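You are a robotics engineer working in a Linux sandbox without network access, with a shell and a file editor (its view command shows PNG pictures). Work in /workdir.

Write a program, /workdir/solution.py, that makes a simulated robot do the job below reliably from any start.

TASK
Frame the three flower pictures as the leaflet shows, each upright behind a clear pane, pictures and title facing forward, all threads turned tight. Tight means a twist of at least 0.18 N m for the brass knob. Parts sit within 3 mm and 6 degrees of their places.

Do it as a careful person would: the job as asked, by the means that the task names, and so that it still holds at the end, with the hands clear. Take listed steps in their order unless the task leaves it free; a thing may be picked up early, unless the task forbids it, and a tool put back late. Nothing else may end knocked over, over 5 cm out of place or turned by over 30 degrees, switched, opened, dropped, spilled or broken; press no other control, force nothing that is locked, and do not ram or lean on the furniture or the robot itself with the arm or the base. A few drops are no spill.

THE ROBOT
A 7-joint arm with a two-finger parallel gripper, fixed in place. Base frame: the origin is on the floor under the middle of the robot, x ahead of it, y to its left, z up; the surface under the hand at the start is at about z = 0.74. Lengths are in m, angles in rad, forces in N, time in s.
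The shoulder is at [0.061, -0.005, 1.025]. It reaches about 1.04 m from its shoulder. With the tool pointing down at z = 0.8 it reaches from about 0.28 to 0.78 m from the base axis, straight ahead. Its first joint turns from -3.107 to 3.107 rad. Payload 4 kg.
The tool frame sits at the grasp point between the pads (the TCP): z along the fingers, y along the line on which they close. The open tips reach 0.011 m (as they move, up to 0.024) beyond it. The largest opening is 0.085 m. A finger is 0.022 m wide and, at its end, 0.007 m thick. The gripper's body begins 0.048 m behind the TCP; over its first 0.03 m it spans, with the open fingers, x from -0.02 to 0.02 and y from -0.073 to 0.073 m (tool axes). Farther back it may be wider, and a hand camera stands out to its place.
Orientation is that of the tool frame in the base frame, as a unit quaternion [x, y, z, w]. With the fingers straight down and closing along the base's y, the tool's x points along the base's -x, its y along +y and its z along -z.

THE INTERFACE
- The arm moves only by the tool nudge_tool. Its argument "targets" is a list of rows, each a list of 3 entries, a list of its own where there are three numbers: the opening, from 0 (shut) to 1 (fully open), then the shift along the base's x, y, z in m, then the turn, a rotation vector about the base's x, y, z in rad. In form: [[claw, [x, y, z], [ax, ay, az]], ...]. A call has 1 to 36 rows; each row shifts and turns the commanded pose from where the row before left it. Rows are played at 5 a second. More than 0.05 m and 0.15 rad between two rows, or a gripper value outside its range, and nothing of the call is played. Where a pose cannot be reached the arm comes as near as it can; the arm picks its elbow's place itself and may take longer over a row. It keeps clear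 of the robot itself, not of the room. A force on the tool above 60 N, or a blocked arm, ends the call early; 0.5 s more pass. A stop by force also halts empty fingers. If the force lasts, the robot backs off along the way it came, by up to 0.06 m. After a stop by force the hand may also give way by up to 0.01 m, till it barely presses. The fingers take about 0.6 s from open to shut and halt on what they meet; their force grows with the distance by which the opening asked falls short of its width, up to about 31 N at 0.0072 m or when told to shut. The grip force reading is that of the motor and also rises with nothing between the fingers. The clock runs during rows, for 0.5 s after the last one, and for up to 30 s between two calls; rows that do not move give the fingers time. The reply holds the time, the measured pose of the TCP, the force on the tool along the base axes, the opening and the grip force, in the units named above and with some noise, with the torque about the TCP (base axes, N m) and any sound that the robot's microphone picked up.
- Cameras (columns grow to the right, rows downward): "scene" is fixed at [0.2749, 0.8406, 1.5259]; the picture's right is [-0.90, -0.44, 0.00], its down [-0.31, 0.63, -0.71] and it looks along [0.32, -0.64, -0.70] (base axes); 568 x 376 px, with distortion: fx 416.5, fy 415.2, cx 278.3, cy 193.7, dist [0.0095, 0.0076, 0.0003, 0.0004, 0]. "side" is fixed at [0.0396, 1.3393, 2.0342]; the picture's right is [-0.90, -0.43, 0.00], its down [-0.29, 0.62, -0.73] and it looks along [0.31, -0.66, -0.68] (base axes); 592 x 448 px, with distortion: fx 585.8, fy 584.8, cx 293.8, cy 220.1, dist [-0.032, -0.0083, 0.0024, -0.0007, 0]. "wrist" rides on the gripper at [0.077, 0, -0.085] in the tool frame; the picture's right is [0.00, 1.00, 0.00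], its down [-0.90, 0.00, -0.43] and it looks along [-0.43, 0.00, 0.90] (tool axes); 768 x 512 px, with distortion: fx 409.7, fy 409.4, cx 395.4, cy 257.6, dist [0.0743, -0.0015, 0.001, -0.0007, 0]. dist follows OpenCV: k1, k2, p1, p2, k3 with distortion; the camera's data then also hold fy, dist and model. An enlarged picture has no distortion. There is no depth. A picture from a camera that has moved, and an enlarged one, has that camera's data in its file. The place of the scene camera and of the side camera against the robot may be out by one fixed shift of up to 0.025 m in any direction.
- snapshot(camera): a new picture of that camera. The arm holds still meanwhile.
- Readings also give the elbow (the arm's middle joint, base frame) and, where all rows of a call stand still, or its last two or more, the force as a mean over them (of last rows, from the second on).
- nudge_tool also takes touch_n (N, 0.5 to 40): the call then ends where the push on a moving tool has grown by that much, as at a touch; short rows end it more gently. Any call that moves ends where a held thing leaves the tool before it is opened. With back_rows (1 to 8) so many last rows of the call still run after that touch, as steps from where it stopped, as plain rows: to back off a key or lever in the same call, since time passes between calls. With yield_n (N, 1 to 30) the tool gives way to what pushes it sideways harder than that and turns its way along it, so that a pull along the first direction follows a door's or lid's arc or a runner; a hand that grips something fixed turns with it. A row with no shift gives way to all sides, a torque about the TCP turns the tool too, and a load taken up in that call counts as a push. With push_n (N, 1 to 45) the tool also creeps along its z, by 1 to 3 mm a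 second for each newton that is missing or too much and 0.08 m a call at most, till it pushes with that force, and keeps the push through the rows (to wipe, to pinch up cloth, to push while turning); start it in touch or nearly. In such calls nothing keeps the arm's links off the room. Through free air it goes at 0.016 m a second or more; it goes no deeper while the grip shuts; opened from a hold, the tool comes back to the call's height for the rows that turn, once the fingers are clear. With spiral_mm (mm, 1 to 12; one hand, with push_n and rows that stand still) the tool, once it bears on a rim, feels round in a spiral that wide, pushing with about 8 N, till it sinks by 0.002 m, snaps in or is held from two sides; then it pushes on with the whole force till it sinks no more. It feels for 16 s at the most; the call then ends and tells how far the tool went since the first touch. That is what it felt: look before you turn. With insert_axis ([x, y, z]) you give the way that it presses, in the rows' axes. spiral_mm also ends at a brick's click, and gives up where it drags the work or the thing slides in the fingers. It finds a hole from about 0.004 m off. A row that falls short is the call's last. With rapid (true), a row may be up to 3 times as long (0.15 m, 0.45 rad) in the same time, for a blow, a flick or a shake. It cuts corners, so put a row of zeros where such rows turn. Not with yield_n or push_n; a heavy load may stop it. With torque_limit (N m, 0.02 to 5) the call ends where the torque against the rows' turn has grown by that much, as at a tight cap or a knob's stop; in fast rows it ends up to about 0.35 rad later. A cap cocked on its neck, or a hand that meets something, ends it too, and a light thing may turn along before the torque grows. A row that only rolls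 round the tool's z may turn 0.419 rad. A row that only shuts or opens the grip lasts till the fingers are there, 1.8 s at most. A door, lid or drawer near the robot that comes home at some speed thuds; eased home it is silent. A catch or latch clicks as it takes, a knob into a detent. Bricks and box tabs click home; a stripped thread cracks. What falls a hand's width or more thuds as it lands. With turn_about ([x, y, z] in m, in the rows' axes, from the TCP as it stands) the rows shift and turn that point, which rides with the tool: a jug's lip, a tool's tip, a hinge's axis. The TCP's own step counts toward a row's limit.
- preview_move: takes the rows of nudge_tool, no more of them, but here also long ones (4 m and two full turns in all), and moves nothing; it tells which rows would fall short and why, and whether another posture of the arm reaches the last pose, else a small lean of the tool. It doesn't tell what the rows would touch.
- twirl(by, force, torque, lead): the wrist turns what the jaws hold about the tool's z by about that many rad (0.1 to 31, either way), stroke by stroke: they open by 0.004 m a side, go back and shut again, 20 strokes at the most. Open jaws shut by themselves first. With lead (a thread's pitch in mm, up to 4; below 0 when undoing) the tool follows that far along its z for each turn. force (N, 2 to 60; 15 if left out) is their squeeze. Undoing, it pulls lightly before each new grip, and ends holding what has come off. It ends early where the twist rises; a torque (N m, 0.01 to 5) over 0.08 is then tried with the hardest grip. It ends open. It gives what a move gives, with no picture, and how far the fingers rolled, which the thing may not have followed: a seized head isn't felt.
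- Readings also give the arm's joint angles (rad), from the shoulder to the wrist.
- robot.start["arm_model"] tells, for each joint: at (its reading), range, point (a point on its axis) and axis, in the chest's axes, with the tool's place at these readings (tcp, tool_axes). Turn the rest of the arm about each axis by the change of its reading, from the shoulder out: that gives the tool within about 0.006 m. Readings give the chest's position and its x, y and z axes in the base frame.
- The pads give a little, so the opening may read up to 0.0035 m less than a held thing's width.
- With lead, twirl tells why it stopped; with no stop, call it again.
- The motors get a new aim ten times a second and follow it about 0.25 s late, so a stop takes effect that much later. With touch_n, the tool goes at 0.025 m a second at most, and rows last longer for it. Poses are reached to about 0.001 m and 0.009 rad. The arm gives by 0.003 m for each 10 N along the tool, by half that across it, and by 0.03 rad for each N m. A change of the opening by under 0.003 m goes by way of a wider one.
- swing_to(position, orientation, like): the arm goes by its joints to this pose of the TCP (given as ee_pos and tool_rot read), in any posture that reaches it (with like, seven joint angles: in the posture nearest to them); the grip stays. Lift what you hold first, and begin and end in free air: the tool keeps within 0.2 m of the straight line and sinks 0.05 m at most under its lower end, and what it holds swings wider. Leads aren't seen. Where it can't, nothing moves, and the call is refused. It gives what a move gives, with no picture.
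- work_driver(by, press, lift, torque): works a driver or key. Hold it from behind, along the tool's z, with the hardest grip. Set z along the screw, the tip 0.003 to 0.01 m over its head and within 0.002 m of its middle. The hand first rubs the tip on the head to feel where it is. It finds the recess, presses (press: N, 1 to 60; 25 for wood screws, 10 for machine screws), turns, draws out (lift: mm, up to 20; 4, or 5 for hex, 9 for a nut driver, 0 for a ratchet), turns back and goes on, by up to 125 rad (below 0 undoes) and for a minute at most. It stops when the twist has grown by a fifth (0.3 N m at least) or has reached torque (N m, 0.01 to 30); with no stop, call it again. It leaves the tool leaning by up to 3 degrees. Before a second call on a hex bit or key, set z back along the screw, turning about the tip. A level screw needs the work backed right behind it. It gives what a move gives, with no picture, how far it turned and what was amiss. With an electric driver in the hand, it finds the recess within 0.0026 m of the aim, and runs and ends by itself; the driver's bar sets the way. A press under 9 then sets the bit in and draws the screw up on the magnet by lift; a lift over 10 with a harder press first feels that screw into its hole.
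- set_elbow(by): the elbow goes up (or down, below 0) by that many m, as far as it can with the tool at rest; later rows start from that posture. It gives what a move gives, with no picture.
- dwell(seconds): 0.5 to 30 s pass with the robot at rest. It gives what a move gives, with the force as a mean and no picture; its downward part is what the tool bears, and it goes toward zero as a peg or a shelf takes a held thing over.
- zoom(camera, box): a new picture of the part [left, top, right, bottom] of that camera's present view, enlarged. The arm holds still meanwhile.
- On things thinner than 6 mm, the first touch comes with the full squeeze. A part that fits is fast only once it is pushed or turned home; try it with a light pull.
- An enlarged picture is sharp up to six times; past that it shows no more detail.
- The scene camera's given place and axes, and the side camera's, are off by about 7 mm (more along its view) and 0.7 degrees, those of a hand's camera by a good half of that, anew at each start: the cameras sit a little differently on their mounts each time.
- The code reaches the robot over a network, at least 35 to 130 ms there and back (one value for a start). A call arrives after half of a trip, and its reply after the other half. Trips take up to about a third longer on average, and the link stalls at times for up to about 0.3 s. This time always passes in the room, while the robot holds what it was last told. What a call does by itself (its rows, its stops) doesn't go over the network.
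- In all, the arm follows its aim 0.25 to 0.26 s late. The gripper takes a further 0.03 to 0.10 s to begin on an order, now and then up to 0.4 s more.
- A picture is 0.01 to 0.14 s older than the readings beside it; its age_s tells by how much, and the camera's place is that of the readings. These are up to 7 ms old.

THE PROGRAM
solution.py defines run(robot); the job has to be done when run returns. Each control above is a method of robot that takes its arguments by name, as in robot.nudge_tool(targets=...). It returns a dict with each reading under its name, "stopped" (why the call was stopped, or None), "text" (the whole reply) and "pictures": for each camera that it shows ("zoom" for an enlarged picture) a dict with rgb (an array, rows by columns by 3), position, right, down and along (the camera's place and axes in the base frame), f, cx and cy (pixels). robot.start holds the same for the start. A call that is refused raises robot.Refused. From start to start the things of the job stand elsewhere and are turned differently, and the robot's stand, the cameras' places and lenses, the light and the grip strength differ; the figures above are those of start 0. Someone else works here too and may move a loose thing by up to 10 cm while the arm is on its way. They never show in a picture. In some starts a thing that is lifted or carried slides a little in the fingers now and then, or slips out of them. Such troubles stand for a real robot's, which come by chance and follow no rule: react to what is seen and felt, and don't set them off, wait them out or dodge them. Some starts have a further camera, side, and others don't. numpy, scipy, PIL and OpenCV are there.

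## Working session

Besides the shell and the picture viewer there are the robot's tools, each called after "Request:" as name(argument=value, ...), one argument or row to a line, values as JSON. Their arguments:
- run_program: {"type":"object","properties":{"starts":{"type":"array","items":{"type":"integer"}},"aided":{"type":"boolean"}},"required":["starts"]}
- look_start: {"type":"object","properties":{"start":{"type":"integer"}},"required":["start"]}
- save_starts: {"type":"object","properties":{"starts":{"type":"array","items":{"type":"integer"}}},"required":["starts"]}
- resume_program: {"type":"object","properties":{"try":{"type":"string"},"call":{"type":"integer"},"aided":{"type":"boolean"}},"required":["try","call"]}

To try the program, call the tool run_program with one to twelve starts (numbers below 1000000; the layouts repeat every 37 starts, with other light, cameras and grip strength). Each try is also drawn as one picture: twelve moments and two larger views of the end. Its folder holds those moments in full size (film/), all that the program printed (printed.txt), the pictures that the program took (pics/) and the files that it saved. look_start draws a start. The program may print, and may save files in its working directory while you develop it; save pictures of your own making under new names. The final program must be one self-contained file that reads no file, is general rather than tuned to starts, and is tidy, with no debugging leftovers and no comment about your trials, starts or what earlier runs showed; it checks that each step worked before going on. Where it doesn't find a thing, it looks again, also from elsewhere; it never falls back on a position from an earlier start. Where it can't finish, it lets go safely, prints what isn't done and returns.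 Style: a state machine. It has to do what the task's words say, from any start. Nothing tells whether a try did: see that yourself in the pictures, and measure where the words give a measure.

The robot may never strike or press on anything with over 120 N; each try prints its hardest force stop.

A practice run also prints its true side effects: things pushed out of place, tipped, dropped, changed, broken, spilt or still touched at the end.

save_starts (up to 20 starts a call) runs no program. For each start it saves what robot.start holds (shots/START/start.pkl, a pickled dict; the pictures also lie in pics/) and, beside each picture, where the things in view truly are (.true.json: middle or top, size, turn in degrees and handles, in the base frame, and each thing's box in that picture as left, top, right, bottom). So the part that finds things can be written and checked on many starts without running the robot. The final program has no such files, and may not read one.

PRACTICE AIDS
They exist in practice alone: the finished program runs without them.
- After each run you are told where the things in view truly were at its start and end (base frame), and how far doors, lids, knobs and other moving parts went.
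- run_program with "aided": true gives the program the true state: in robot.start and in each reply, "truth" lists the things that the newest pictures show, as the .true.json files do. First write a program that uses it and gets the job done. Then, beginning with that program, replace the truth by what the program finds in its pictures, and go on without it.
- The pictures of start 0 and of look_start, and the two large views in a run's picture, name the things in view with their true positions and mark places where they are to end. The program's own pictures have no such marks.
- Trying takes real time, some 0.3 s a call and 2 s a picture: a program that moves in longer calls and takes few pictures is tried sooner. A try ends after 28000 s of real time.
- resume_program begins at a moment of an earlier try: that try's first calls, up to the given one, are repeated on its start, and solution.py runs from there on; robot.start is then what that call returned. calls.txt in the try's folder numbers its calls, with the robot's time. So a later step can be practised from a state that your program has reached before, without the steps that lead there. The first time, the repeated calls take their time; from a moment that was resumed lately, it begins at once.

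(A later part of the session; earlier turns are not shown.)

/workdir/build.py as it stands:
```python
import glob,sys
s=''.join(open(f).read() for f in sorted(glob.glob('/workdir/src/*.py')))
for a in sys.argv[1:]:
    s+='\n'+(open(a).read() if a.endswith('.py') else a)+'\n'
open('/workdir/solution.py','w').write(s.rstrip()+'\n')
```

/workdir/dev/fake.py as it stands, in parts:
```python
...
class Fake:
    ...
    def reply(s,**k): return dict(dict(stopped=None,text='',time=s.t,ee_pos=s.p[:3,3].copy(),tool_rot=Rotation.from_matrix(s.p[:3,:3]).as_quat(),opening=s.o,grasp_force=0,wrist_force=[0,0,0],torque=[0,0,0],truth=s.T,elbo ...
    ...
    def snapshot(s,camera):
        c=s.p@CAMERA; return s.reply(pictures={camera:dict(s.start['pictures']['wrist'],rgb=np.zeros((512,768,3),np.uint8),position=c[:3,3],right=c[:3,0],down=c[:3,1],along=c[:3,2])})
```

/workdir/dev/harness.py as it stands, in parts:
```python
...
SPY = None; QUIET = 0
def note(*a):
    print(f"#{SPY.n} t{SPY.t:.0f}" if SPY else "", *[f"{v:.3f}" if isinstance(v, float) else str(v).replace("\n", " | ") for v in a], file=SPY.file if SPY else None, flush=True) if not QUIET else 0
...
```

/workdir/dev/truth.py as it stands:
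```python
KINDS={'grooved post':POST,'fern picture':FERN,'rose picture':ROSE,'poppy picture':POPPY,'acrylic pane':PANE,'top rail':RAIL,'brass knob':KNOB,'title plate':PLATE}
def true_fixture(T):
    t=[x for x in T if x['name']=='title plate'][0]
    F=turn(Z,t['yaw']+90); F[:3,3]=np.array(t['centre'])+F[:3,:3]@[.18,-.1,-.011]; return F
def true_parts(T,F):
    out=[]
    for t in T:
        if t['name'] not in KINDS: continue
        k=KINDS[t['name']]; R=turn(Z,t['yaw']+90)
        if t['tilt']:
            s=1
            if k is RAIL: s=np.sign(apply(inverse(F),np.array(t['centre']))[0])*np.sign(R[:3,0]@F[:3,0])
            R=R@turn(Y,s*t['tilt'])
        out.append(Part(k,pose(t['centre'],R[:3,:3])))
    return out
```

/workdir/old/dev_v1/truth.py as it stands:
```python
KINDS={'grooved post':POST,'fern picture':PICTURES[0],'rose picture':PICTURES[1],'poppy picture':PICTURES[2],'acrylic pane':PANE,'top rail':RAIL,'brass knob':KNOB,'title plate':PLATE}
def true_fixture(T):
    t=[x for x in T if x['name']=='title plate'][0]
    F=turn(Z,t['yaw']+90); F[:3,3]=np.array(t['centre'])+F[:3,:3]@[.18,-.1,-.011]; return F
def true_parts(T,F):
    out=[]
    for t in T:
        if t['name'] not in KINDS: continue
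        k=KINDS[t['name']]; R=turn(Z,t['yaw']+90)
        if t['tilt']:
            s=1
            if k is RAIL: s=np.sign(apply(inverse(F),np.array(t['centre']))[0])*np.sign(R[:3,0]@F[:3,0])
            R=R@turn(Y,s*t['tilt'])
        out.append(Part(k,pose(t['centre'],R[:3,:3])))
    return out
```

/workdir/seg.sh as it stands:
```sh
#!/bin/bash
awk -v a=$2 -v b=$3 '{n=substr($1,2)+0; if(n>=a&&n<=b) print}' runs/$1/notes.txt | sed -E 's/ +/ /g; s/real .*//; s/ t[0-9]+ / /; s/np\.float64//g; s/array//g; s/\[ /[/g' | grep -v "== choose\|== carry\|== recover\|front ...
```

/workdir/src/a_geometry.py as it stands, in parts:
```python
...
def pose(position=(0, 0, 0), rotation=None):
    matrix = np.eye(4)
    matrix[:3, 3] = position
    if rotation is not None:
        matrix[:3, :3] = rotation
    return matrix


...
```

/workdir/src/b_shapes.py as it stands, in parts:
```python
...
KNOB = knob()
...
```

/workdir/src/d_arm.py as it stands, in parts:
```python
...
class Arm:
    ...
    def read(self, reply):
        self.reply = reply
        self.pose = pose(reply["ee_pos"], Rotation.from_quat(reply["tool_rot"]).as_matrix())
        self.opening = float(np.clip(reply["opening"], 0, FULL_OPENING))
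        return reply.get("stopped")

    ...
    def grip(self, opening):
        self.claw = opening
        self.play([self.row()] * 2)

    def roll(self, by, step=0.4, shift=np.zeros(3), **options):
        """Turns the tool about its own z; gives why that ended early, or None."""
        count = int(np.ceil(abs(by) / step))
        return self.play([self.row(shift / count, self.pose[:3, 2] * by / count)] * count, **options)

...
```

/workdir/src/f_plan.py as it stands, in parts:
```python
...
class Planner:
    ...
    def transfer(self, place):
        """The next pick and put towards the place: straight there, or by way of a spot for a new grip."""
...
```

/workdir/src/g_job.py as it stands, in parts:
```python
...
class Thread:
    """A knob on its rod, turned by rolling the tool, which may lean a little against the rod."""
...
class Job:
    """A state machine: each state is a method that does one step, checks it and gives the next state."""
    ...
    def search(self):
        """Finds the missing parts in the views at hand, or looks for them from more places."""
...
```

Request:
run_program(
  starts=[74,76,79,81,85,87,91],
)

```text
start 74: the program ran to its end; ended at 1089 s after 603 calls; force stops 0; side effects: none; picture: runs/032_start74/film.png
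truly, at the start (base frame, m): grooved post middle [0.512, 0.07, 0.766], turned -90.0 degrees; grooved post middle [0.512, 0.015, 0.766], turned -90.0 degrees; grooved post middle [0.512, -0.04, 0.766], turned -90.0 degrees; grooved post middle [0.512, -0.095, 0.766], turned -90.0 degrees; fern picture middle [0.595, 0.615, 0.808], turned -90.0 degrees; acrylic pane middle [0.625, -0.015, 0.808], turned -90.0 degrees; rose picture middle [0.485, 0.545, 0.808], turned -90.0 degrees; acrylic pane middle [0.68, -0.015, 0.808], turned -90.0 degrees; poppy picture middle [0.705, 0.535, 0.808], turned -90.0 degrees; acrylic pane middle [0.735, -0.015, 0.808], turned -90.0 degrees; top rail middle [0.56, 0.275, 0.759], turned -90.0 degrees; title plate middle [0.485, 0.375, 0.763], turned -90.0 degrees; brass knob middle [0.423, 0.187, 0.755], turned -68.0 degrees; brass knob middle [0.784, 0.13, 0.755], turned -32.0 degrees
truly, at the end (base frame, m): grooved post middle [0.664, 0.132, 0.829], turned -90.0 degrees; grooved post middle [0.664, 0.323, 0.829], turned -90.0 degrees; grooved post middle [0.664, 0.227, 0.829], turned 89.0 degrees; grooved post middle [0.663, 0.42, 0.829], turned -90.0 degrees; fern picture middle [0.67, 0.371, 0.828], turned -90.0 degrees; acrylic pane middle [0.656, 0.371, 0.828], turned -89.0 degrees; rose picture middle [0.67, 0.275, 0.828], turned -90.0 degrees; acrylic pane middle [0.657, 0.276, 0.828], turned -90.0 degrees; poppy picture middle [0.671, 0.179, 0.828], turned -90.0 degrees; acrylic pane middle [0.657, 0.179, 0.828], turned -90.0 degrees; top rail middle [0.664, 0.274, 0.893], turned -90.0 degrees; title plate middle [0.626, 0.275, 0.783], turned -90.0 degrees; brass knob middle [0.663, 0.419, 0.915], turned 137.0 degrees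; brass knob middle [0.664, 0.131, 0.915], turned -48.0 degrees; frame foot middle [0.656, 0.275, 0.831], turned -90.0 degrees; framing board middle [0.605, 0.275, 0.753], turned -90.0 degrees
The frame is built.

start 76: the program ran to its end; ended at 1039 s after 600 calls; force stops 0; side effects: none; picture: runs/032_start76/film.png
truly, at the start (base frame, m): grooved post middle [0.412, 0.07, 0.766], turned -90.0 degrees; grooved post middle [0.412, 0.015, 0.766], turned -90.0 degrees; grooved post middle [0.412, -0.04, 0.766], turned -90.0 degrees; grooved post middle [0.412, -0.095, 0.766], turned -90.0 degrees; fern picture middle [0.495, 0.615, 0.808], turned -90.0 degrees; acrylic pane middle [0.525, -0.015, 0.808], turned -90.0 degrees; rose picture middle [0.385, 0.545, 0.808], turned -90.0 degrees; acrylic pane middle [0.58, -0.015, 0.808], turned -90.0 degrees; poppy picture middle [0.605, 0.535, 0.808], turned -90.0 degrees; acrylic pane middle [0.635, -0.015, 0.808], turned -90.0 degrees; top rail middle [0.43, 0.279, 0.759], turned 86.0 degrees; title plate middle [0.385, 0.375, 0.763], turned -90.0 degrees; brass knob middle [0.308, 0.398, 0.755], turned -136.0 degrees; brass knob middle [0.646, 0.086, 0.767], turned 128.0 degrees; framing board middle [0.505, 0.275, 0.753], turned -90.0 degrees; frame foot middle [0.557, 0.275, 0.831], turned -90.0 degrees
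truly, at the end (base frame, m): grooved post middle [0.565, 0.324, 0.829], turned -92.0 degrees; grooved post middle [0.564, 0.227, 0.829], turned -89.0 degrees; grooved post middle [0.564, 0.131, 0.829], turned -90.0 degrees; grooved post middle [0.566, 0.42, 0.829], turned -90.0 degrees; fern picture middle [0.572, 0.372, 0.828], turned -91.0 degrees; acrylic pane middle [0.558, 0.276, 0.828], turned -90.0 degrees; rose picture middle [0.571, 0.276, 0.828], turned -90.0 degrees; acrylic pane middle [0.559, 0.372, 0.828], turned -91.0 degrees; poppy picture middle [0.571, 0.18, 0.828], turned -91.0 degrees; acrylic pane middle [0.557, 0.179, 0.828], turned -90.0 degrees; top rail middle [0.564, 0.276, 0.893], turned 90.0 degrees; title plate middle [0.527, 0.275, 0.783], turned -90.0 degrees; brass knob middle [0.564, 0.132, 0.915], turned 53.0 degrees; brass knob middle [0.565, 0.42, 0.915], turned 142.0 degrees; frame foot middle [0.556, 0.276, 0.831], turned -90.0 degrees; framing board middle [0.505, 0.275, 0.753], turned -90.0 degrees
The frame is built.

start 79: the program ran to its end; ended at 1027 s after 621 calls; force stops 0; side effects: none; picture: runs/032_start79/film.png
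truly, at the start (base frame, m): grooved post middle [0.562, 0.02, 0.766], turned -90.0 degrees; grooved post middle [0.562, -0.035, 0.766], turned -90.0 degrees; grooved post middle [0.562, -0.09, 0.766], turned -90.0 degrees; grooved post middle [0.562, -0.145, 0.766], turned -90.0 degrees; fern picture middle [0.645, 0.565, 0.808], turned -90.0 degrees; acrylic pane middle [0.675, -0.065, 0.808], turned -90.0 degrees; rose picture middle [0.535, 0.495, 0.808], turned -90.0 degrees; acrylic pane middle [0.73, -0.065, 0.808], turned -90.0 degrees; poppy picture middle [0.755, 0.485, 0.808], turned -90.0 degrees; acrylic pane middle [0.785, -0.065, 0.808], turned -90.0 degrees; top rail middle [0.61, 0.225, 0.759], turned -90.0 degrees; title plate middle [0.535, 0.325, 0.763], turned -90.0 degrees; brass knob middle [0.7, 0.008, 0.767], turned 128.0 degrees; brass knob middle [0.517, 0.236, 0.767], turned -112.0 degrees; framing board middle [0.655, 0.225, 0.753], turned -90.0 degrees
truly, at the end (base frame, m): grooved post middle [0.714, 0.081, 0.829], turned -90.0 degrees; grooved post middle [0.715, 0.177, 0.829], turned 88.0 degrees; grooved post middle [0.715, 0.273, 0.829], turned 89.0 degrees; grooved post middle [0.715, 0.369, 0.829], turned 90.0 degrees; fern picture middle [0.722, 0.321, 0.828], turned -90.0 degrees; acrylic pane middle [0.708, 0.322, 0.828], turned -90.0 degrees; rose picture middle [0.721, 0.225, 0.828], turned -90.0 degrees; acrylic pane middle [0.708, 0.225, 0.828], turned -90.0 degrees; poppy picture middle [0.721, 0.129, 0.828], turned -90.0 degrees; acrylic pane middle [0.708, 0.129, 0.828], turned -90.0 degrees; top rail middle [0.715, 0.225, 0.893], turned -90.0 degrees; title plate middle [0.677, 0.225, 0.783], turned -91.0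 degrees; brass knob middle [0.714, 0.081, 0.915], turned -74.0 degrees; brass knob middle [0.715, 0.369, 0.915], turned -158.0 degrees; frame foot middle [0.707, 0.225, 0.831], turned -90.0 degrees; framing board middle [0.655, 0.225, 0.753], turned -90.0 degrees
The frame is built.

start 81: the program ran to its end; ended at 983 s after 546 calls; force stops 0; side effects: none; picture: runs/032_start81/film.png
truly, at the start (base frame, m): grooved post middle [0.462, 0.12, 0.766], turned -90.0 degrees; grooved post middle [0.462, 0.065, 0.766], turned -90.0 degrees; grooved post middle [0.462, 0.01, 0.766], turned -90.0 degrees; grooved post middle [0.462, -0.045, 0.766], turned -90.0 degrees; fern picture middle [0.545, 0.665, 0.808], turned -90.0 degrees; acrylic pane middle [0.575, 0.035, 0.808], turned -90.0 degrees; rose picture middle [0.435, 0.595, 0.808], turned -90.0 degrees; acrylic pane middle [0.63, 0.035, 0.808], turned -90.0 degrees; poppy picture middle [0.655, 0.585, 0.808], turned -90.0 degrees; acrylic pane middle [0.685, 0.035, 0.808], turned -90.0 degrees; top rail middle [0.689, 0.407, 0.759], turned -91.0 degrees; title plate middle [0.435, 0.425, 0.763], turned -90.0 degrees; brass knob middle [0.555, 0.539, 0.767], turned -120.0 degrees; brass knob middle [0.442, 0.491, 0.767], turned -33.0 degrees
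truly, at the end (base frame, m): grooved post middle [0.615, 0.373, 0.829], turned -90.0 degrees; grooved post middle [0.614, 0.277, 0.829], turned -91.0 degrees; grooved post middle [0.615, 0.181, 0.829], turned 90.0 degrees; grooved post middle [0.614, 0.47, 0.829], turned -89.0 degrees; fern picture middle [0.62, 0.422, 0.828], turned -90.0 degrees; acrylic pane middle [0.608, 0.325, 0.828], turned -90.0 degrees; rose picture middle [0.621, 0.325, 0.828], turned -90.0 degrees; acrylic pane middle [0.608, 0.422, 0.828], turned -89.0 degrees; poppy picture middle [0.621, 0.229, 0.828], turned -90.0 degrees; acrylic pane middle [0.608, 0.23, 0.828], turned -90.0 degrees; top rail middle [0.613, 0.324, 0.893], turned -90.0 degrees; title plate middle [0.576, 0.326, 0.783], turned -90.0 degrees; brass knob middle [0.614, 0.469, 0.915], turned -143.0 degrees; brass knob middle [0.614, 0.181, 0.915], turned -144.0 degrees; frame foot middle [0.606, 0.325, 0.831], turned -90.0 degrees; framing board middle [0.555, 0.325, 0.753], turned -90.0 degrees
The frame is built.

start 85: the program ran to its end; ended at 1090 s after 642 calls; force stops 0; side effects: none; picture: runs/032_start85/film.png
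truly, at the start (base frame, m): grooved post middle [0.512, 0.07, 0.766], turned -90.0 degrees; grooved post middle [0.512, 0.015, 0.766], turned -90.0 degrees; grooved post middle [0.512, -0.04, 0.766], turned -90.0 degrees; grooved post middle [0.512, -0.095, 0.766], turned -90.0 degrees; fern picture middle [0.595, 0.615, 0.808], turned -90.0 degrees; acrylic pane middle [0.625, -0.015, 0.808], turned -90.0 degrees; rose picture middle [0.485, 0.545, 0.808], turned -90.0 degrees; acrylic pane middle [0.68, -0.015, 0.808], turned -90.0 degrees; poppy picture middle [0.705, 0.535, 0.808], turned -90.0 degrees; acrylic pane middle [0.735, -0.015, 0.808], turned -90.0 degrees; top rail middle [0.734, 0.241, 0.759], turned 90.0 degrees; title plate middle [0.485, 0.375, 0.763], turned -90.0 degrees; brass knob middle [0.516, 0.457, 0.767], turned 84.0 degrees; brass knob middle [0.443, 0.137, 0.767], turned 94.0 degrees; framing board middle [0.605, 0.275, 0.753], turned -90.0 degrees; frame foot middle [0.657, 0.275, 0.831], turned -90.0 degrees
truly, at the end (base frame, m): grooved post middle [0.665, 0.42, 0.829], turned -89.0 degrees; grooved post middle [0.666, 0.131, 0.829], turned -92.0 degrees; grooved post middle [0.666, 0.228, 0.829], turned -90.0 degrees; grooved post middle [0.666, 0.323, 0.829], turned -89.0 degrees; fern picture middle [0.672, 0.372, 0.828], turned -90.0 degrees; acrylic pane middle [0.66, 0.18, 0.828], turned -90.0 degrees; rose picture middle [0.672, 0.276, 0.828], turned -90.0 degrees; acrylic pane middle [0.659, 0.371, 0.828], turned -90.0 degrees; poppy picture middle [0.672, 0.179, 0.828], turned -90.0 degrees; acrylic pane middle [0.659, 0.275, 0.828], turned -90.0 degrees; top rail middle [0.666, 0.276, 0.893], turned 90.0 degrees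; title plate middle [0.628, 0.276, 0.783], turned -90.0 degrees; brass knob middle [0.666, 0.131, 0.915], turned -28.0 degrees; brass knob middle [0.665, 0.419, 0.915], turned 47.0 degrees; frame foot middle [0.658, 0.275, 0.831], turned -90.0 degrees; framing board middle [0.605, 0.275, 0.753], turned -90.0 degrees
The frame is built.

start 87: the program ran to its end; ended at 1162 s after 754 calls; force stops 0; side effects: none; picture: runs/032_start87/film.png
truly, at the start (base frame, m): grooved post middle [0.512, 0.07, 0.766], turned -90.0 degrees; grooved post middle [0.512, 0.015, 0.766], turned -90.0 degrees; grooved post middle [0.512, -0.04, 0.766], turned -90.0 degrees; grooved post middle [0.512, -0.095, 0.766], turned -90.0 degrees; fern picture middle [0.595, 0.615, 0.808], turned -90.0 degrees; acrylic pane middle [0.625, -0.015, 0.808], turned -90.0 degrees; rose picture middle [0.485, 0.545, 0.808], turned -90.0 degrees; acrylic pane middle [0.68, -0.015, 0.808], turned -90.0 degrees; poppy picture middle [0.705, 0.535, 0.808], turned -90.0 degrees; acrylic pane middle [0.735, -0.015, 0.808], turned -90.0 degrees; top rail middle [0.56, 0.275, 0.759], turned -90.0 degrees; title plate middle [0.485, 0.375, 0.763], turned -90.0 degrees; brass knob middle [0.616, 0.5, 0.767], turned -10.0 degrees; brass knob middle [0.725, 0.071, 0.767], turned 136.0 degrees
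truly, at the end (base frame, m): grooved post middle [0.666, 0.324, 0.829], turned -90.0 degrees; grooved post middle [0.665, 0.131, 0.829], turned -91.0 degrees; grooved post middle [0.665, 0.228, 0.829], turned -90.0 degrees; grooved post middle [0.666, 0.42, 0.829], turned -90.0 degrees; fern picture middle [0.672, 0.371, 0.828], turned -90.0 degrees; acrylic pane middle [0.659, 0.276, 0.828], turned -90.0 degrees; rose picture middle [0.672, 0.276, 0.828], turned -90.0 degrees; acrylic pane middle [0.66, 0.372, 0.828], turned -90.0 degrees; poppy picture middle [0.672, 0.18, 0.828], turned -90.0 degrees; acrylic pane middle [0.659, 0.18, 0.828], turned -90.0 degrees; top rail middle [0.666, 0.275, 0.893], turned -90.0 degrees; title plate middle [0.628, 0.276, 0.783], turned -90.0 degrees; brass knob middle [0.666, 0.419, 0.915], turned -30.0 degrees; brass knob middle [0.665, 0.131, 0.915], turned 141.0 degrees; frame foot middle [0.658, 0.275, 0.831], turned -90.0 degrees; framing board middle [0.605, 0.275, 0.753], turned -90.0 degrees
The frame is built.

start 91: the program ran to its end; ended at 1071 s after 595 calls; force stops 0; side effects: none; picture: runs/032_start91/film.png
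truly, at the start (base frame, m): grooved post middle [0.412, 0.07, 0.766], turned -90.0 degrees; grooved post middle [0.412, 0.015, 0.766], turned -90.0 degrees; grooved post middle [0.412, -0.04, 0.766], turned -90.0 degrees; grooved post middle [0.412, -0.095, 0.766], turned -90.0 degrees; fern picture middle [0.495, 0.615, 0.808], turned -90.0 degrees; acrylic pane middle [0.525, -0.015, 0.808], turned -90.0 degrees; rose picture middle [0.385, 0.545, 0.808], turned -90.0 degrees; acrylic pane middle [0.58, -0.015, 0.808], turned -90.0 degrees; poppy picture middle [0.605, 0.535, 0.808], turned -90.0 degrees; acrylic pane middle [0.635, -0.015, 0.808], turned -90.0 degrees; top rail middle [0.46, 0.275, 0.759], turned -90.0 degrees; title plate middle [0.385, 0.375, 0.763], turned -90.0 degrees; brass knob middle [0.358, 0.168, 0.767], turned -87.0 degrees; brass knob middle [0.315, 0.052, 0.755], turned 122.0 degrees; framing board middle [0.505, 0.275, 0.753], turned -90.0 degrees; frame foot middle [0.557, 0.275, 0.831], turned -90.0 degrees
truly, at the end (base frame, m): grooved post middle [0.565, 0.324, 0.829], turned -90.0 degrees; grooved post middle [0.565, 0.132, 0.829], turned -91.0 degrees; grooved post middle [0.565, 0.228, 0.829], turned 90.0 degrees; grooved post middle [0.564, 0.419, 0.829], turned -88.0 degrees; fern picture middle [0.571, 0.372, 0.828], turned -90.0 degrees; acrylic pane middle [0.558, 0.372, 0.828], turned -90.0 degrees; rose picture middle [0.572, 0.276, 0.828], turned -90.0 degrees; acrylic pane middle [0.558, 0.276, 0.828], turned -90.0 degrees; poppy picture middle [0.572, 0.18, 0.828], turned -90.0 degrees; acrylic pane middle [0.559, 0.18, 0.828], turned -90.0 degrees; top rail middle [0.564, 0.275, 0.893], turned -90.0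 degrees; title plate middle [0.527, 0.276, 0.783], turned -90.0 degrees; brass knob middle [0.564, 0.419, 0.915], turned -98.0 degrees; brass knob middle [0.566, 0.131, 0.915], turned 137.0 degrees; frame foot middle [0.557, 0.275, 0.831], turned -90.0 degrees; framing board middle [0.505, 0.275, 0.753], turned -90.0 degrees
The frame is built.
```

```bash
cd /workdir && cp -r src old/src_032 && cat > sum.sh <<'E'
#!/bin/bash
for d in runs/$1_start*; do echo == $d nf $(grep -c "not found" $d/notes.txt) tryagain $(grep -c "== try_again" $d/notes.txt) foot $(grep -c "check foot" $d/notes.txt) firm $(grep firm $d/notes.txt | sed -E 's/.*firm \[[^]]*\] //' | cut -c1-5); grep -E "ERR|SETBACK|plan DRAG|aloft|fallen|SOUND|tilt inf|INJECTED" $d/notes.txt | sed -E 's/np\.(float64|True_|False_)//g; s/array//g; s/; the commanded pose.*//; s/ picture//; s/ +/ /g'| cut -c1-${2:-120}; done
E
chmod +x sum.sh; ./sum.sh 032; grep -h "mem " runs/032_start87/notes.txt | tail -1
```

```text
== runs/032_start74 nf 3 tryagain 2 foot 4 firm 0.016 0.307 0.304
#40 t106 SETBACK in approach the post is not where it was
#80 t187 SETBACK in approach the post is not where it was
== runs/032_start76 nf 1 tryagain 3 foot 4 firm 0.321 0.301
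== runs/032_start79 nf 1 tryagain 0 foot 1 firm 0.222 0.235 0.253 0.234 0.281 0.237
== runs/032_start81 nf 3 tryagain 0 foot 0 firm 0.308 0.310
#61 t140 SETBACK in verify the top rail is not where it was put
#155 t316 aloft
== runs/032_start85 nf 0 tryagain 1 foot 1 firm 0.288 0.312 0.289 0.288 0.256
#297 t519 SETBACK in approach the pane is not where it was
== runs/032_start87 nf 2 tryagain 3 foot 2 firm 0.192 0.213 0.230 0.201 0.204 0.236 0.203 0.220 0.210 0.221
#280 t498 SETBACK in approach the pane is not where it was
== runs/032_start91 nf 2 tryagain 0 foot 1 firm 0.280 0.304 0.290 0.312
#301 t553 SETBACK in grasp the fingers missed the top rail
#309 t568 plan top rail [-0.078 0.088 0.007] to [-0.097 -0.168 0.007] tilt inf cost 7.864 fall 0.000 0.011
#748 t1153 == inspect real 1823 cpu 55 mem 218
```

```bash
cd /workdir && grep -h "firm\|gripped 0.02[56]" runs/032_start87/notes.txt | sed -E 's/ +/ /g' | cut -c1-170; ./seg.sh 032_start74 35 46 | grep -v "standing\|fronts"; ./seg.sh 032_start74 76 88| grep -v "standing\|fronts"; ./seg.sh 032_start81 40 68| grep -v "standing\|fronts"; ./seg.sh 032_start91 290 345| grep -v "standing\|fronts"
```

```text
#352 t604 gripped 0.026 24.500 [0.1 0.5 -0.4 | 5 -3 0] [0.2, -0.7, -0.2]
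#428 t754 firm [0.083 0.08 0.1 0.085 0.107 0.166 0.175 0.112 0.153 0.206 0.18 0.169 0.183 0.212 0.18 0.136] 0.192 [-0.283 0.09 -0.776] [1.1, -1.2, -0.3] [-0.03, -0.02, 0.
#451 t774 firm [0.159 0.157 0.236 0.182 0.197 0.165 0.172 0.154 0.148 0.152 0.178 0.243 0.188 0.207 0.19 0.152] 0.213 [ 0.455 -0.156 -0.395] [1.8, -0.1, 0.2] [0.08, -0.08
#474 t795 firm [0.092 0.134 0.077 0.186 0.195 0.23 0.175 0.198 0.181 0.067 0.124 0.221 0.211 0.239 0.239 0.196] 0.230 [-0.515 0.006 0.043] [0.8, -3.5, 0.3] [-0.04, 0.05, 
#497 t816 firm [0.199 0.148 0.128 0.159 0.149 0.19 0.189 0.222 0.168 0.136 0.054 0.179 0.182 0.147 0.194 0.147] 0.201 [0.226 0.09 0.021] [-0.5, 2.8, -0.3] [0.04, 0.01, 0.
#520 t838 firm [0.198 0.158 0.159 0.124 0.169 0.209 0.178 0.139 0.153 0.091 0.083 0.067 0.125 0.18 0.213 0.217] 0.204 [0.204 0.141 0.739] [2.5, 3.5, -1.4] [0.04, 0.0, 0.2
#543 t858 firm [0.229 0.203 0.18 0.117 0.121 0.214 0.218 0.263 0.228 0.214 0.179 0.168 0.145 0.199 0.225 0.181] 0.236 [-1.356 -0.142 0.134] [1.0, -2.3, 0.3] [0.09, 0.05, 
#557 t874 gripped 0.026 19.800 [0.6 0.0 -0.3 | -2 -2 -0] [-0.1, 0.2, -0.3]
#646 t1028 firm [0.12 0.16 0.19 0.16 0.17 0.23 0.19 0.19 0.121 0.11 0.129 0.14 0.151 0.16 0.24 0.19 ] 0.203 [-0.307 -0.001 -0.364] [0.8, 0.7, -0.3] [0.01, 0.0, 0.19] 0.02
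#669 t1049 firm [0.158 0.15 0.11 0.159 0.109 0.189 0.14 0.16 0.179 0.15 0.08 0.14 0.14 0.2 0.21 0.25 ] 0.220 [1.152 0.136 0.432] [-0.3, -1.0, -2.4] [-0.03, -0.03, 0.25] 0
#692 t1069 firm [0.251 0.121 0.131 0.101 0.132 0.171 0.2 0.191 0.24 0.171 0.181 0.142 0.082 0.141 0.111 0.182] 0.210 [ 0.143 0.295 -0.269] [-3.2, 0.1, 0.9] [-0.03, 0.02, 
#715 t1090 firm [0.2 0.22 0.13 0.121 0.111 0.069 0.13 0.109 0.231 0.231 0.201 0.161 0.11 0.16 0.17 0.21 ] 0.221 [0.633 1.19 1.233] [-0.5, -1.6, -2.3] [-0.03, -0.03, 0.21]
#37 found post 0.850 [-0.153 -0.37 0.014]
#37 plan post [-0.153 -0.205 0.014] to [0. 0.144 0.077] tilt 70 cost 0.400 fall 0.000 0.016
#40 other? 0.545 0.608 [3.5 2.4 -3.0 | 1571 7 4]
#40 seen 0.545 [-2.1 0.2 0.0 | 0 -0 0]
#40 SETBACK in approach the post is not where it was
#43 weak post 0.600 [-0.152 -0.203 0.011]
#43 weak post 0.640 [-0.155 -0.207 0.011]
#43 weak post 0.410 [-0.18 -0.207 0.011]
#43 not found: post
#77 check foot 0.833 [-0.5 0.3 0.0 | -0 0 4]
#77 plan post [-0.155 -0.205 0.014] to [-0.001 0.048 0.077] tilt 70 cost 0.400 fall 0.000 0.016
#80 other? 0.545 0.629 [3.2 -1.8 -3.0 | 1571 -4 -5]
#80 seen 0.545 [-0.3 -0.2 -0.0 | 0 -0 -1]
#80 SETBACK in approach the post is not where it was
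#82 weak post 0.630 [-0.152 -0.207 0.011]
#82 weak post 0.610 [-0.154 -0.207 0.011]
#82 weak post 0.410 [-0.179 -0.207 0.011]
#82 weak post 0.400 [-0.112 -0.205 0.057]
#82 not found: post
#88 found post 0.780 [-0.152 -0.207 0.011]
#88 plan post [-0.152 -0.26 0.014] to [-0.184 0.005 0.057] tilt 90 cost 1.500 fall 0.000 0.016
#42 plan top rail [0.074 0.082 0.007] to [-0.116 0.075 0.007] tilt 20 cost 3.064 fall 0.000 0.016
#45 seen 0.909 [-0.1 0.0 -0.0 | -0 0 4]
#51 gripped 0.032 37.700 [0.4 0.0 -0.7 | -4 -4 9] [0.7, 1.3, 2.5]
#55 held 1 0.985 end [-0.1 -0.1 -0.1 | -5 0 -4] 0.032
#57 over [-0.6 -0.2 5. ] [-0. -4. -2.] [0.3, 0.1, -1.1] [0.04, -0.01, 0.01]
#58 lower -0.003 True [-0.3 -0.1 -0.1] [-0. -4. -2.] [-0.5, -1.2, -0.7] [0.12, 0.01, -0.02]
#61 put 0.993 [0.9 -0.0 -3.8 | 0 0 -4] foot 0.601 [0.5 0.0 0.0 | 0 0 -0] 0.001
#61 SETBACK in verify the top rail is not where it was put
#62 not found: top rail
#68 found top rail 0.800 [-0.117 0.047 0.007]
#68 plan post [-0.153 -0.371 0.014] to [0. 0.144 0.077] tilt 75 cost 1.100 fall 0.000 0.016
#292 put 1.000 [0.4 0.0 0.1 | 0 -3 4] foot 0.772 [0.1 0.5 -0.0 | -0 -0 -1] 0.001
#292 plan top rail [-0.105 -0. 0.007] to [-0.097 -0.168 0.007] tilt -15 cost 1.900 fall 0.000 0.016
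#295 seen 0.968 [0.0 0.4 -0.1 | 0 -0 0]
#299 at grasp True [0.7 -0.7 -10.9 | -8 1 7] [0.9, -0.4, 0.3]
#299 gripped 0.049 0.100 [0.7 -0.7 -10.9 | -8 1 7] [0.9, -0.4, 0.3]
#301 SETBACK in grasp the fingers missed the top rail
#303 not found: top rail
#309 found top rail 0.830 [-0.078 0.088 0.007]
#309 plan top rail [-0.078 0.088 0.007] to [-0.097 -0.168 0.007] tilt inf cost 7.864 fall 0.000 0.011
#312 seen 0.850 [0.3 -0.8 -0.1 | -0 0 2]
#318 gripped 0.032 36.300 [0.3 -0.1 -0.1 | 2 -0 0] [-0.3, 0.5, 1.0]
#322 held 1 0.873 end [-0.0 0.1 -1.2 | 8 -0 -0] 0.032
#324 over [-0.9 0.4 4.8] [-2. 1. -3.] [-0.1, 0.0, -0.9] [0.14, -0.04, -0.01]
#325 lower -0.003 True [0.2 0.1 -0. ] [-0. 2. -3.] [-0.6, -0.5, -0.1] [0.18, 0.02, 0.02]
#328 put 0.907 [0.3 0.5 -1.9 | -1 0 -2] foot 0.878 [-0.1 0.2 -0.0 | 0 0 -2] 0.000
#328 plan top rail [-0.097 -0.168 0.007] to [0. 0. 0.141] tilt 55 cost 0.400 fall 0.000 0.016
#331 seen 0.801 [0.6 1.6 -0.0 | 0 -0 -9]
#337 gripped 0.032 36.700 [-0.6 0.6 -0.8 | 7 -1 -3] [-0.4, 0.2, -0.1]
#341 held 1 0.764 end [0.1 0.3 -1.9 | 18 -0 -1] 0.032
#343 over [0.5 -1.1 29.4] [4. 3. 3.] [0.0, 0.2, -0.9] [-0.03, -0.03, -0.03]
#344 over [0.6 0.6 27.5] [4. 3. 3.] [-0.6, 0.0, -1.8] [0.0, -0.01, 0.0]
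#345 over [-0.7 -0. 26.1] [4. 3. 3.] [0.6, -0.2, -1.6] [-0.02, 0.0, 0.01]
#345 == work_in 
```

```bash
cd /workdir && cat > dev/k3.py <<'E'
def yaw_now(th):
    T=SPY.snapshot(camera='wrist').get('truth') or []
    k=[t for t in T if 'knob' in t['name'] and t['centre'][2]>.88]
    return k[0]['yaw'] if k else None
_sw=Thread.swivel
def sw(self,by):
    tw=_sw(self,by)
    self.n=getattr(self,'n',0)+1
    if abs(by)>.1 or len(self.twists)<1 or (len(self.twists)<2 and max(self.twists)<.1): note('YAW',round(by,2),round(float(tw),2),yaw_now(self),self.arm.reply['grasp_force'],self.arm.opening*1e3)
    return tw
Thread.swivel=sw
_rel=Job.release
def release(self):
    if self.transfer.part.kind is KNOB and self.transfer.place:
        th,arm=self.thread,self.arm
        T=SPY.snapshot(camera='wrist').get('truth'); note([t for t in T if 'knob' in t['name'] and t['centre'][2]>.88])
        for rep in range(3):
            _sw(th,.3); arm.grip(0.0); tw=_sw(th,-.55); note('FAST',tw,yaw_now(th)); arm.grip(th.width+.012); _sw(th,.25)
        for rep in range(2):
            arm.roll(-.4); arm.grip(0.0); arm.roll(.8); note('ROLL',arm.reply['torque'],yaw_now(th)); arm.grip(th.width+.012); arm.roll(-.4)
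        for rep in range(2):
            r=SPY.twirl(by=1.0,force=60,torque=.3,lead=1); arm.read(r); note('TWIRL',r['text'][-250:],yaw_now(th))
        arm.grip(0.0)
        for i in range(10):
            tw=_sw(th,.03); note('UNDO',tw,yaw_now(th))
    return _rel(self)
Job.release=release
E
python build.py dev/truth.py dev/harness.py "ONLY=[0,3,10,11]" LIMIT=900 dev/run2.py dev/k3.py
```

```text
(no output)
```

Request:
run_program(
  starts=[87,60],
  aided=true,
)

```text
start 87: the program ran to its end; ended at 913 s after 629 calls; force stops 0; side effects: none; picture: runs/033_start87/film.png
truly, at the start (base frame, m): grooved post middle [0.512, 0.07, 0.766], turned -90.0 degrees; grooved post middle [0.512, 0.015, 0.766], turned -90.0 degrees; grooved post middle [0.512, -0.04, 0.766], turned -90.0 degrees; grooved post middle [0.512, -0.095, 0.766], turned -90.0 degrees; fern picture middle [0.595, 0.615, 0.808], turned -90.0 degrees; acrylic pane middle [0.625, -0.015, 0.808], turned -90.0 degrees; rose picture middle [0.485, 0.545, 0.808], turned -90.0 degrees; acrylic pane middle [0.68, -0.015, 0.808], turned -90.0 degrees; poppy picture middle [0.705, 0.535, 0.808], turned -90.0 degrees; acrylic pane middle [0.735, -0.015, 0.808], turned -90.0 degrees; top rail middle [0.56, 0.275, 0.759], turned -90.0 degrees; title plate middle [0.485, 0.375, 0.763], turned -90.0 degrees; brass knob middle [0.616, 0.5, 0.767], turned -10.0 degrees; brass knob middle [0.725, 0.071, 0.767], turned 136.0 degrees
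truly, at the end (base frame, m): grooved post middle [0.664, 0.42, 0.829], turned -91.0 degrees; grooved post middle [0.512, 0.015, 0.766], turned -90.0 degrees; grooved post middle [0.512, -0.04, 0.766], turned -90.0 degrees; grooved post middle [0.664, 0.132, 0.829], turned -90.0 degrees; fern picture middle [0.595, 0.615, 0.808], turned -90.0 degrees; acrylic pane middle [0.625, -0.015, 0.808], turned -90.0 degrees; rose picture middle [0.485, 0.545, 0.808], turned -90.0 degrees; acrylic pane middle [0.68, -0.015, 0.808], turned -90.0 degrees; poppy picture middle [0.705, 0.535, 0.808], turned -90.0 degrees; acrylic pane middle [0.735, -0.015, 0.808], turned -90.0 degrees; top rail middle [0.665, 0.277, 0.893], turned -90.0 degrees; title plate middle [0.485, 0.375, 0.763], turned -90.0 degrees; brass knob middle [0.665, 0.42, 0.915], turned -32.0 degrees; brass knob middle [0.725, 0.071, 0.767], turned 136.0 degrees; framing board middle [0.605, 0.275, 0.753], turned -90.0 degrees; frame foot middle [0.656, 0.276, 0.831], turned -90.0 degrees

start 60: the program ran to its end; ended at 909 s after 484 calls; force stops 0; side effects: none; picture: runs/033_start60/film.png
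truly, at the start (base frame, m): grooved post middle [0.362, 0.02, 0.766], turned -90.0 degrees; grooved post middle [0.362, -0.035, 0.766], turned -90.0 degrees; grooved post middle [0.362, -0.09, 0.766], turned -90.0 degrees; grooved post middle [0.362, -0.145, 0.766], turned -90.0 degrees; fern picture middle [0.445, 0.565, 0.808], turned -90.0 degrees; acrylic pane middle [0.475, -0.065, 0.808], turned -90.0 degrees; rose picture middle [0.335, 0.495, 0.808], turned -90.0 degrees; acrylic pane middle [0.53, -0.065, 0.808], turned -90.0 degrees; poppy picture middle [0.555, 0.485, 0.808], turned -90.0 degrees; acrylic pane middle [0.585, -0.065, 0.808], turned -90.0 degrees; top rail middle [0.41, 0.225, 0.759], turned -90.0 degrees; title plate middle [0.335, 0.325, 0.763], turned -90.0 degrees; brass knob middle [0.274, 0.184, 0.755], turned 5.0 degrees; brass knob middle [0.271, 0.3, 0.755], turned 122.0 degrees; frame foot middle [0.507, 0.225, 0.831], turned -90.0 degrees; framing board middle [0.455, 0.225, 0.753], turned -90.0 degrees
truly, at the end (base frame, m): grooved post middle [0.517, 0.369, 0.829], turned -91.0 degrees; grooved post middle [0.362, -0.035, 0.766], turned -90.0 degrees; grooved post middle [0.515, 0.081, 0.829], turned -90.0 degrees; grooved post middle [0.362, -0.145, 0.766], turned -90.0 degrees; fern picture middle [0.445, 0.565, 0.808], turned -90.0 degrees; acrylic pane middle [0.475, -0.065, 0.808], turned -90.0 degrees; rose picture middle [0.335, 0.495, 0.808], turned -90.0 degrees; acrylic pane middle [0.53, -0.065, 0.808], turned -90.0 degrees; poppy picture middle [0.555, 0.485, 0.808], turned -90.0 degrees; acrylic pane middle [0.585, -0.065, 0.808], turned -90.0 degrees; top rail middle [0.516, 0.225, 0.893], turned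 -91.0 degrees; title plate middle [0.335, 0.325, 0.763], turned -90.0 degrees; brass knob middle [0.274, 0.184, 0.755], turned 5.0 degrees; brass knob middle [0.517, 0.37, 0.915], turned 102.0 degrees; framing board middle [0.455, 0.225, 0.753], turned -90.0 degrees; frame foot middle [0.508, 0.226, 0.831], turned -90.0 degrees
```

```bash
cd /workdir; for s in 87 60; do echo == $s; grep -E "YAW|FAST|ROLL|TWIRL|UNDO|firm|brass|SETBACK" runs/033_start$s/notes.txt | sed -E 's/^#[0-9]+ t[0-9]+ //; s/firm \[[^]]*\] ([0-9.]+).*/firm \1\n/; s/00( |$)/\1/g; s/YAW -0.040 //' | cut -c1-260 | tr '\n' ';' | sed 's/;;/\n/g'; echo; grep "   down" runs/033_start$s/notes.txt | tail -2 | cut -c1-150; done
```

```text
== 87
YAW 0.320 -0.050 -2.0 0.2 37.6;0.090 -4.0 24.7 26.0;0.070 -6.0 24.7 26.0;0.030 -8.0 24.8 26.0;0.080 -9.0 24.9 26.0;0.120 -9.0 24.9 26.0;0.080 -11.0 24.7 25.8;0.130 -12.0 25.0 25.8;0.150 -14.0 24.5 25.8;0.110 -15.0 25.4 25.9;0.170 -16.0 24.8 25.9;0.240 -17.0 24.9 25.9;0.210 -19.0 25.0 25.9;0.190 -19.0 24.9 25.9;0.180 -20.0 24.6 25.9;0.170 -20.0 25.0 25.9;0.130 -20.0 24.7 25.9;   firm 0.210
YAW 0.320 -0.030 -20.0 0.1 38.0;YAW 0.320 -0.0 -20.0 0.0 38.0;   firm 0.197
YAW 0.320 0.050 -22.0 0.1 38.1;YAW 0.320 0.0 -22.0 0.1 38.1;   firm 0.229
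YAW 0.320 0.0 -24.0 0.1 37.9;YAW 0.320 -0.010 -24.0 0.0 37.9;   firm 0.199
YAW 0.320 0.030 -26.0 0.1 37.9;YAW 0.320 0.010 -26.0 0.1 37.9;   firm 0.182
YAW 0.320 0.010 -27.0 0.0 38.2;YAW 0.320 -0.0 -27.0 0.1 38.1;   firm 0.208
YAW 0.320 0.0 -29.0 0.0 37.8;YAW 0.320 0.010 -29.0 0.0 37.8;   firm 0.202
YAW 0.320 0.030 -30.0 0.0 37.8;YAW 0.320 0.0 -30.0 0.0 37.8;   firm 0.224
YAW 0.320 -0.050 -32.0 0.2 38.1;YAW 0.320 -0.010 -32.0 0.1 38.1;   firm 0.238
YAW 0.320 0.010 -33.0 0.0 37.9;[{'name': 'brass knob', 'centre': [0.665, 0.42, 0.915], 'size': [0.026, 0.026, 0.03], 'yaw': -33.0, 'tilt': 0, 'foot_top_z': [0.9, 0.93]}];FAST 0.090 -33.0;FAST -0.004 -33.0;FAST 0.022 -33.0;ROLL [-0.32, 0.0, 0.12] -33.0;ROLL [0.02, 0.0, 0.04] -33.0;TWIRL 7 | grasp_force: 0.0 | joint angles: [0.607, 0.927, 0.009, 0.78, -0.01, 1.159, -1.075] | elbow: [0.3376, 0.1899, 1.2753] | chest position: [-0.0001, 0.0, 1.0248] | chest axes: [[1.0, 0.0, 0.0], [0.0, 1.0, 0.0], [0.0, 0.0, 1.0]] | fingers rolled: 0.995 | ;TWIRL  | grasp_force: 0.1 | joint angles: [0.684, 0.929, 0.237, 0.785, -0.222, 1.171, -1.99] | elbow: [0.3254, 0.2097, 1.2756] | chest position: [-0.0001, 0.0, 1.0248] | chest axes: [[1.0, 0.0, 0.0], [0.0, 1.0, 0.0], [0.0, 0.0, 1.0]] | fingers rolled: 0.995 | ;UNDO -0.170 -34.0;UNDO -0.218 -34.0;UNDO -0.168 -34.0;UNDO -0.215 -34.0;UNDO -0.198 -33.0;UNDO -0.154 -33.0;UNDO -0.274 -33.0;UNDO -0.201 -33.0;UNDO -0.181 -33.0;UNDO -0.167 -32.0;SETBACK in inspect the title plate is not in its slot;SETBACK in inspect the title plate is not in its slot;SETBACK in inspect the title plate is not in its slot;SETBACK in inspect the title plate is not in its slot;SETBACK in inspect the title plate is not in its slot;
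#203 t384    down 4.128 4.130 0.674 [ 0.36   0.013 -0.311] [0.0, 0.3, -0.8] [0.0, -0.01, -0.06] 0.027 9.300 None
#208 t396    down 4.159 3.212 0.163 [-0.795  0.338  0.564] [1.6, 1.0, -0.2] [-0.01, 0.04, -0.02] 0.027 9.400 stopped in row 9: the torque grew by the 
== 60
YAW 0.320 0.040 127.0 0.1 37.4;0.110 125.0 32.5 25.9;0.160 123.0 32.7 25.9;0.120 121.0 33.3 25.7;0.170 119.0 33.3 25.7;0.190 118.0 33.1 25.7;0.2 117.0 33.1 25.7;0.170 115.0 32.8 25.7;0.170 114.0 33.0 25.7;0.2 112.0 33.0 26.0;0.290 111.0 33.0 26.0;0.180 110.0 32.5 26.0;0.2 110.0 32.7 26.0;0.2 110.0 32.4 26.0;0.110 109.0 32.9 26.0;0.150 109.0 33.2 26.0;0.170 109.0 32.9 25.3;   firm 0.225
YAW 0.320 0.010 109.0 0.1 38.0;YAW 0.320 -0.030 109.0 0.1 38.0;   firm 0.253
YAW 0.320 0.010 107.0 0.1 38.2;YAW 0.320 0.0 107.0 0.0 38.2;   firm 0.254
YAW 0.320 0.020 104.0 0.2 38.6;[{'name': 'brass knob', 'centre': [0.515, 0.369, 0.915], 'size': [0.026, 0.026, 0.03], 'yaw': 104.0, 'tilt': 0, 'foot_top_z': [0.9, 0.93]}];FAST 0.250 104.0;FAST 0.229 104.0;FAST 0.260 103.0;ROLL [-0.12, -0.02, 0.1] 103.0;ROLL [-0.12, 0.03, 0.08] 103.0;TWIRL asp_force: 0.0 | joint angles: [0.686, 0.703, 0.037, 1.189, -0.038, 1.194, -1.276] | elbow: [0.2756, 0.1691, 1.3483] | chest position: [0.0001, 0.0001, 1.0246] | chest axes: [[1.0, 0.0, 0.0], [0.0, 1.0, 0.0], [0.0, 0.0, 1.0]] | fingers rolled: 0.995 | st;TWIRL  -0.091, 1.208, -1.56] | elbow: [0.266, 0.18, 1.3427] | chest position: [0.0001, 0.0001, 1.0246] | chest axes: [[1.0, 0.0, 0.0], [0.0, 1.0, 0.0], [0.0, 0.0, 1.0]] | fingers rolled: 0.262 | strokes: 2 | stopped: the twist at the wrist rose to the torque a;UNDO -0.181 102.0;UNDO -0.131 102.0;SETBACK in release the fingers have strayed from the knob;SETBACK in inspect the title plate is not in its slot;SETBACK in inspect the title plate is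 not in its slot;SETBACK in inspect the title plate is not in its slot;SETBACK in inspect the title plate is not in its slot;
#245 t481    down 3.791 3.801 -0.159 [ 0.067 -0.785  0.4  ] [-1.5, -2.1, -0.2] [-0.05, 0.02, 0.02] 0.026 3.400 None
#250 t493    down 3.796 3.796 -0.763 [ 0.218  0.178 -0.709] [2.1, 2.5, 1.0] [0.02, -0.11, 0.05] 0.026 6.500 None
```

```bash
cd /workdir; grep -A5 "plan post \[-0.152 -0.207" runs/032_start74/notes.txt | cut -c1-130; python - <<'E'
import glob,re,numpy as np
ok=[];bad=[]
for f in sorted(glob.glob('runs/0[23]*/notes.txt')):
    if f<'runs/028': continue
    L=open(f).read().split('\n'); plan=None
    for i,l in enumerate(L):
        m=re.search(r' plan (\D+) \[([^\]]*)\]',l)
        if m: plan=(m.group(1),np.array(m.group(2).split(),float))
        m=re.search(r' seen ([\d.]+)',l)
        if m and float(m.group(1))<.62:
            nxt=[re.sub(r' +',' ',x) for x in L[i+1:i+60] if f'found {plan[0]}' in x or 'standing' in x][:1] if 'SETBACK' in L[i+1] else 'ok'
            print(f[5:17],plan[0],plan[1],m.group(1),str(nxt)[:100])
E
```

```text
#152 t315 plan post [-0.152 -0.207  0.011] to [-0.194 -0.041  0.057] tilt 80 cost 1.511 fall 0.000 0.016
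#155 t323 other? 0.616 0.840 [-2.6 1.7 3.0 | 1571 -8 7]
#155 t323 seen 0.840 [-2.7 1.8 3.0 | 1571 -6 6]
#155 t323 == choose real 401 cpu 40 mem 218
#155 t323 plan post [-0.155 -0.205  0.014] to [ 0.    -0.144  0.077] tilt 65 cost 0.913 fall 0.000 0.016
#158 t326 other? 0.581 0.636 [0.3 -1.8 -3.0 | 1571 -3 -6]
028_start53/ post [-0.153 -0.26   0.014] 0.544 ['#310 t894 found post 0.850 [-0.153 -0.26 0.014]']
028_start53/ post [-0.153 -0.26   0.014] 0.538 ['#343 t986 found post 0.820 [-0.153 -0.26 0.014]']
028_start57/ post [-0.153 -0.371  0.014] 0.581 ok
028_start67/ post [-0.153 -0.315  0.014] 0.605 ok
028_start67/ pane [ 0.07  -0.29   0.056] 0.566 ok
028_start69/ rose picture [-0.179  0.269  0.056] 0.450 ['#270 t616 standing pane [(0.66, 2), (0.02, 0)]']
028_start69/ knob [-0.179 -0.107  0.012] 0.543 []
028_start69/ knob [-0.18  -0.107  0.012] 0.475 ['#581 t1220 found knob 0.570 [-0.18 -0.104 0.015]']
028_start69/ knob [-0.18  -0.104  0.015] 0.531 ok
028_start69/ knob [-0.173 -0.106  0.012] 0.447 ok
030_start53/ post [-0.153 -0.26   0.014] 0.345 ['#134 t258 found post 0.820 [-0.153 -0.26 0.014]']
030_start69/ knob [-0.182 -0.092  0.015] 0.532 []
031_start52/ rose picture [-0.18   0.27   0.056] 0.552 ok
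031_start65/ top rail [-0.097 -0.168  0.007] 0.182 ['#505 t902 found top rail 0.860 [-0.097 -0.227 0.007]']
032_start74/ post [-0.153 -0.205  0.014] 0.545 ['#49 t121 found post 0.730 [-0.155 -0.205 0.014]']
032_start74/ post [-0.155 -0.205  0.014] 0.545 ['#88 t203 found post 0.780 [-0.152 -0.207 0.011]']
032_start74/ post [-0.155 -0.205  0.014] 0.581 ok
032_start79/ pane [-0.04  -0.29   0.056] 0.578 ok
032_start85/ pane [-0.04  -0.29   0.056] 0.508 ['#297 t519 standing pane [(0.0, 0), (0.0, 0), (0.0, 0), (0.51, 2), (0.26, 2), (0.0, 2)]']
032_start87/ pane [ 0.07  -0.291  0.056] 0.523 ['#281 t499 standing pane [(0.0, 0), (0.0, 0), (0.0, 0), (0.0, 0), (0.18, 0), (0.58, 0)]']
033_start60/ post [-0.152 -0.206  0.014] 0.573 ok
```

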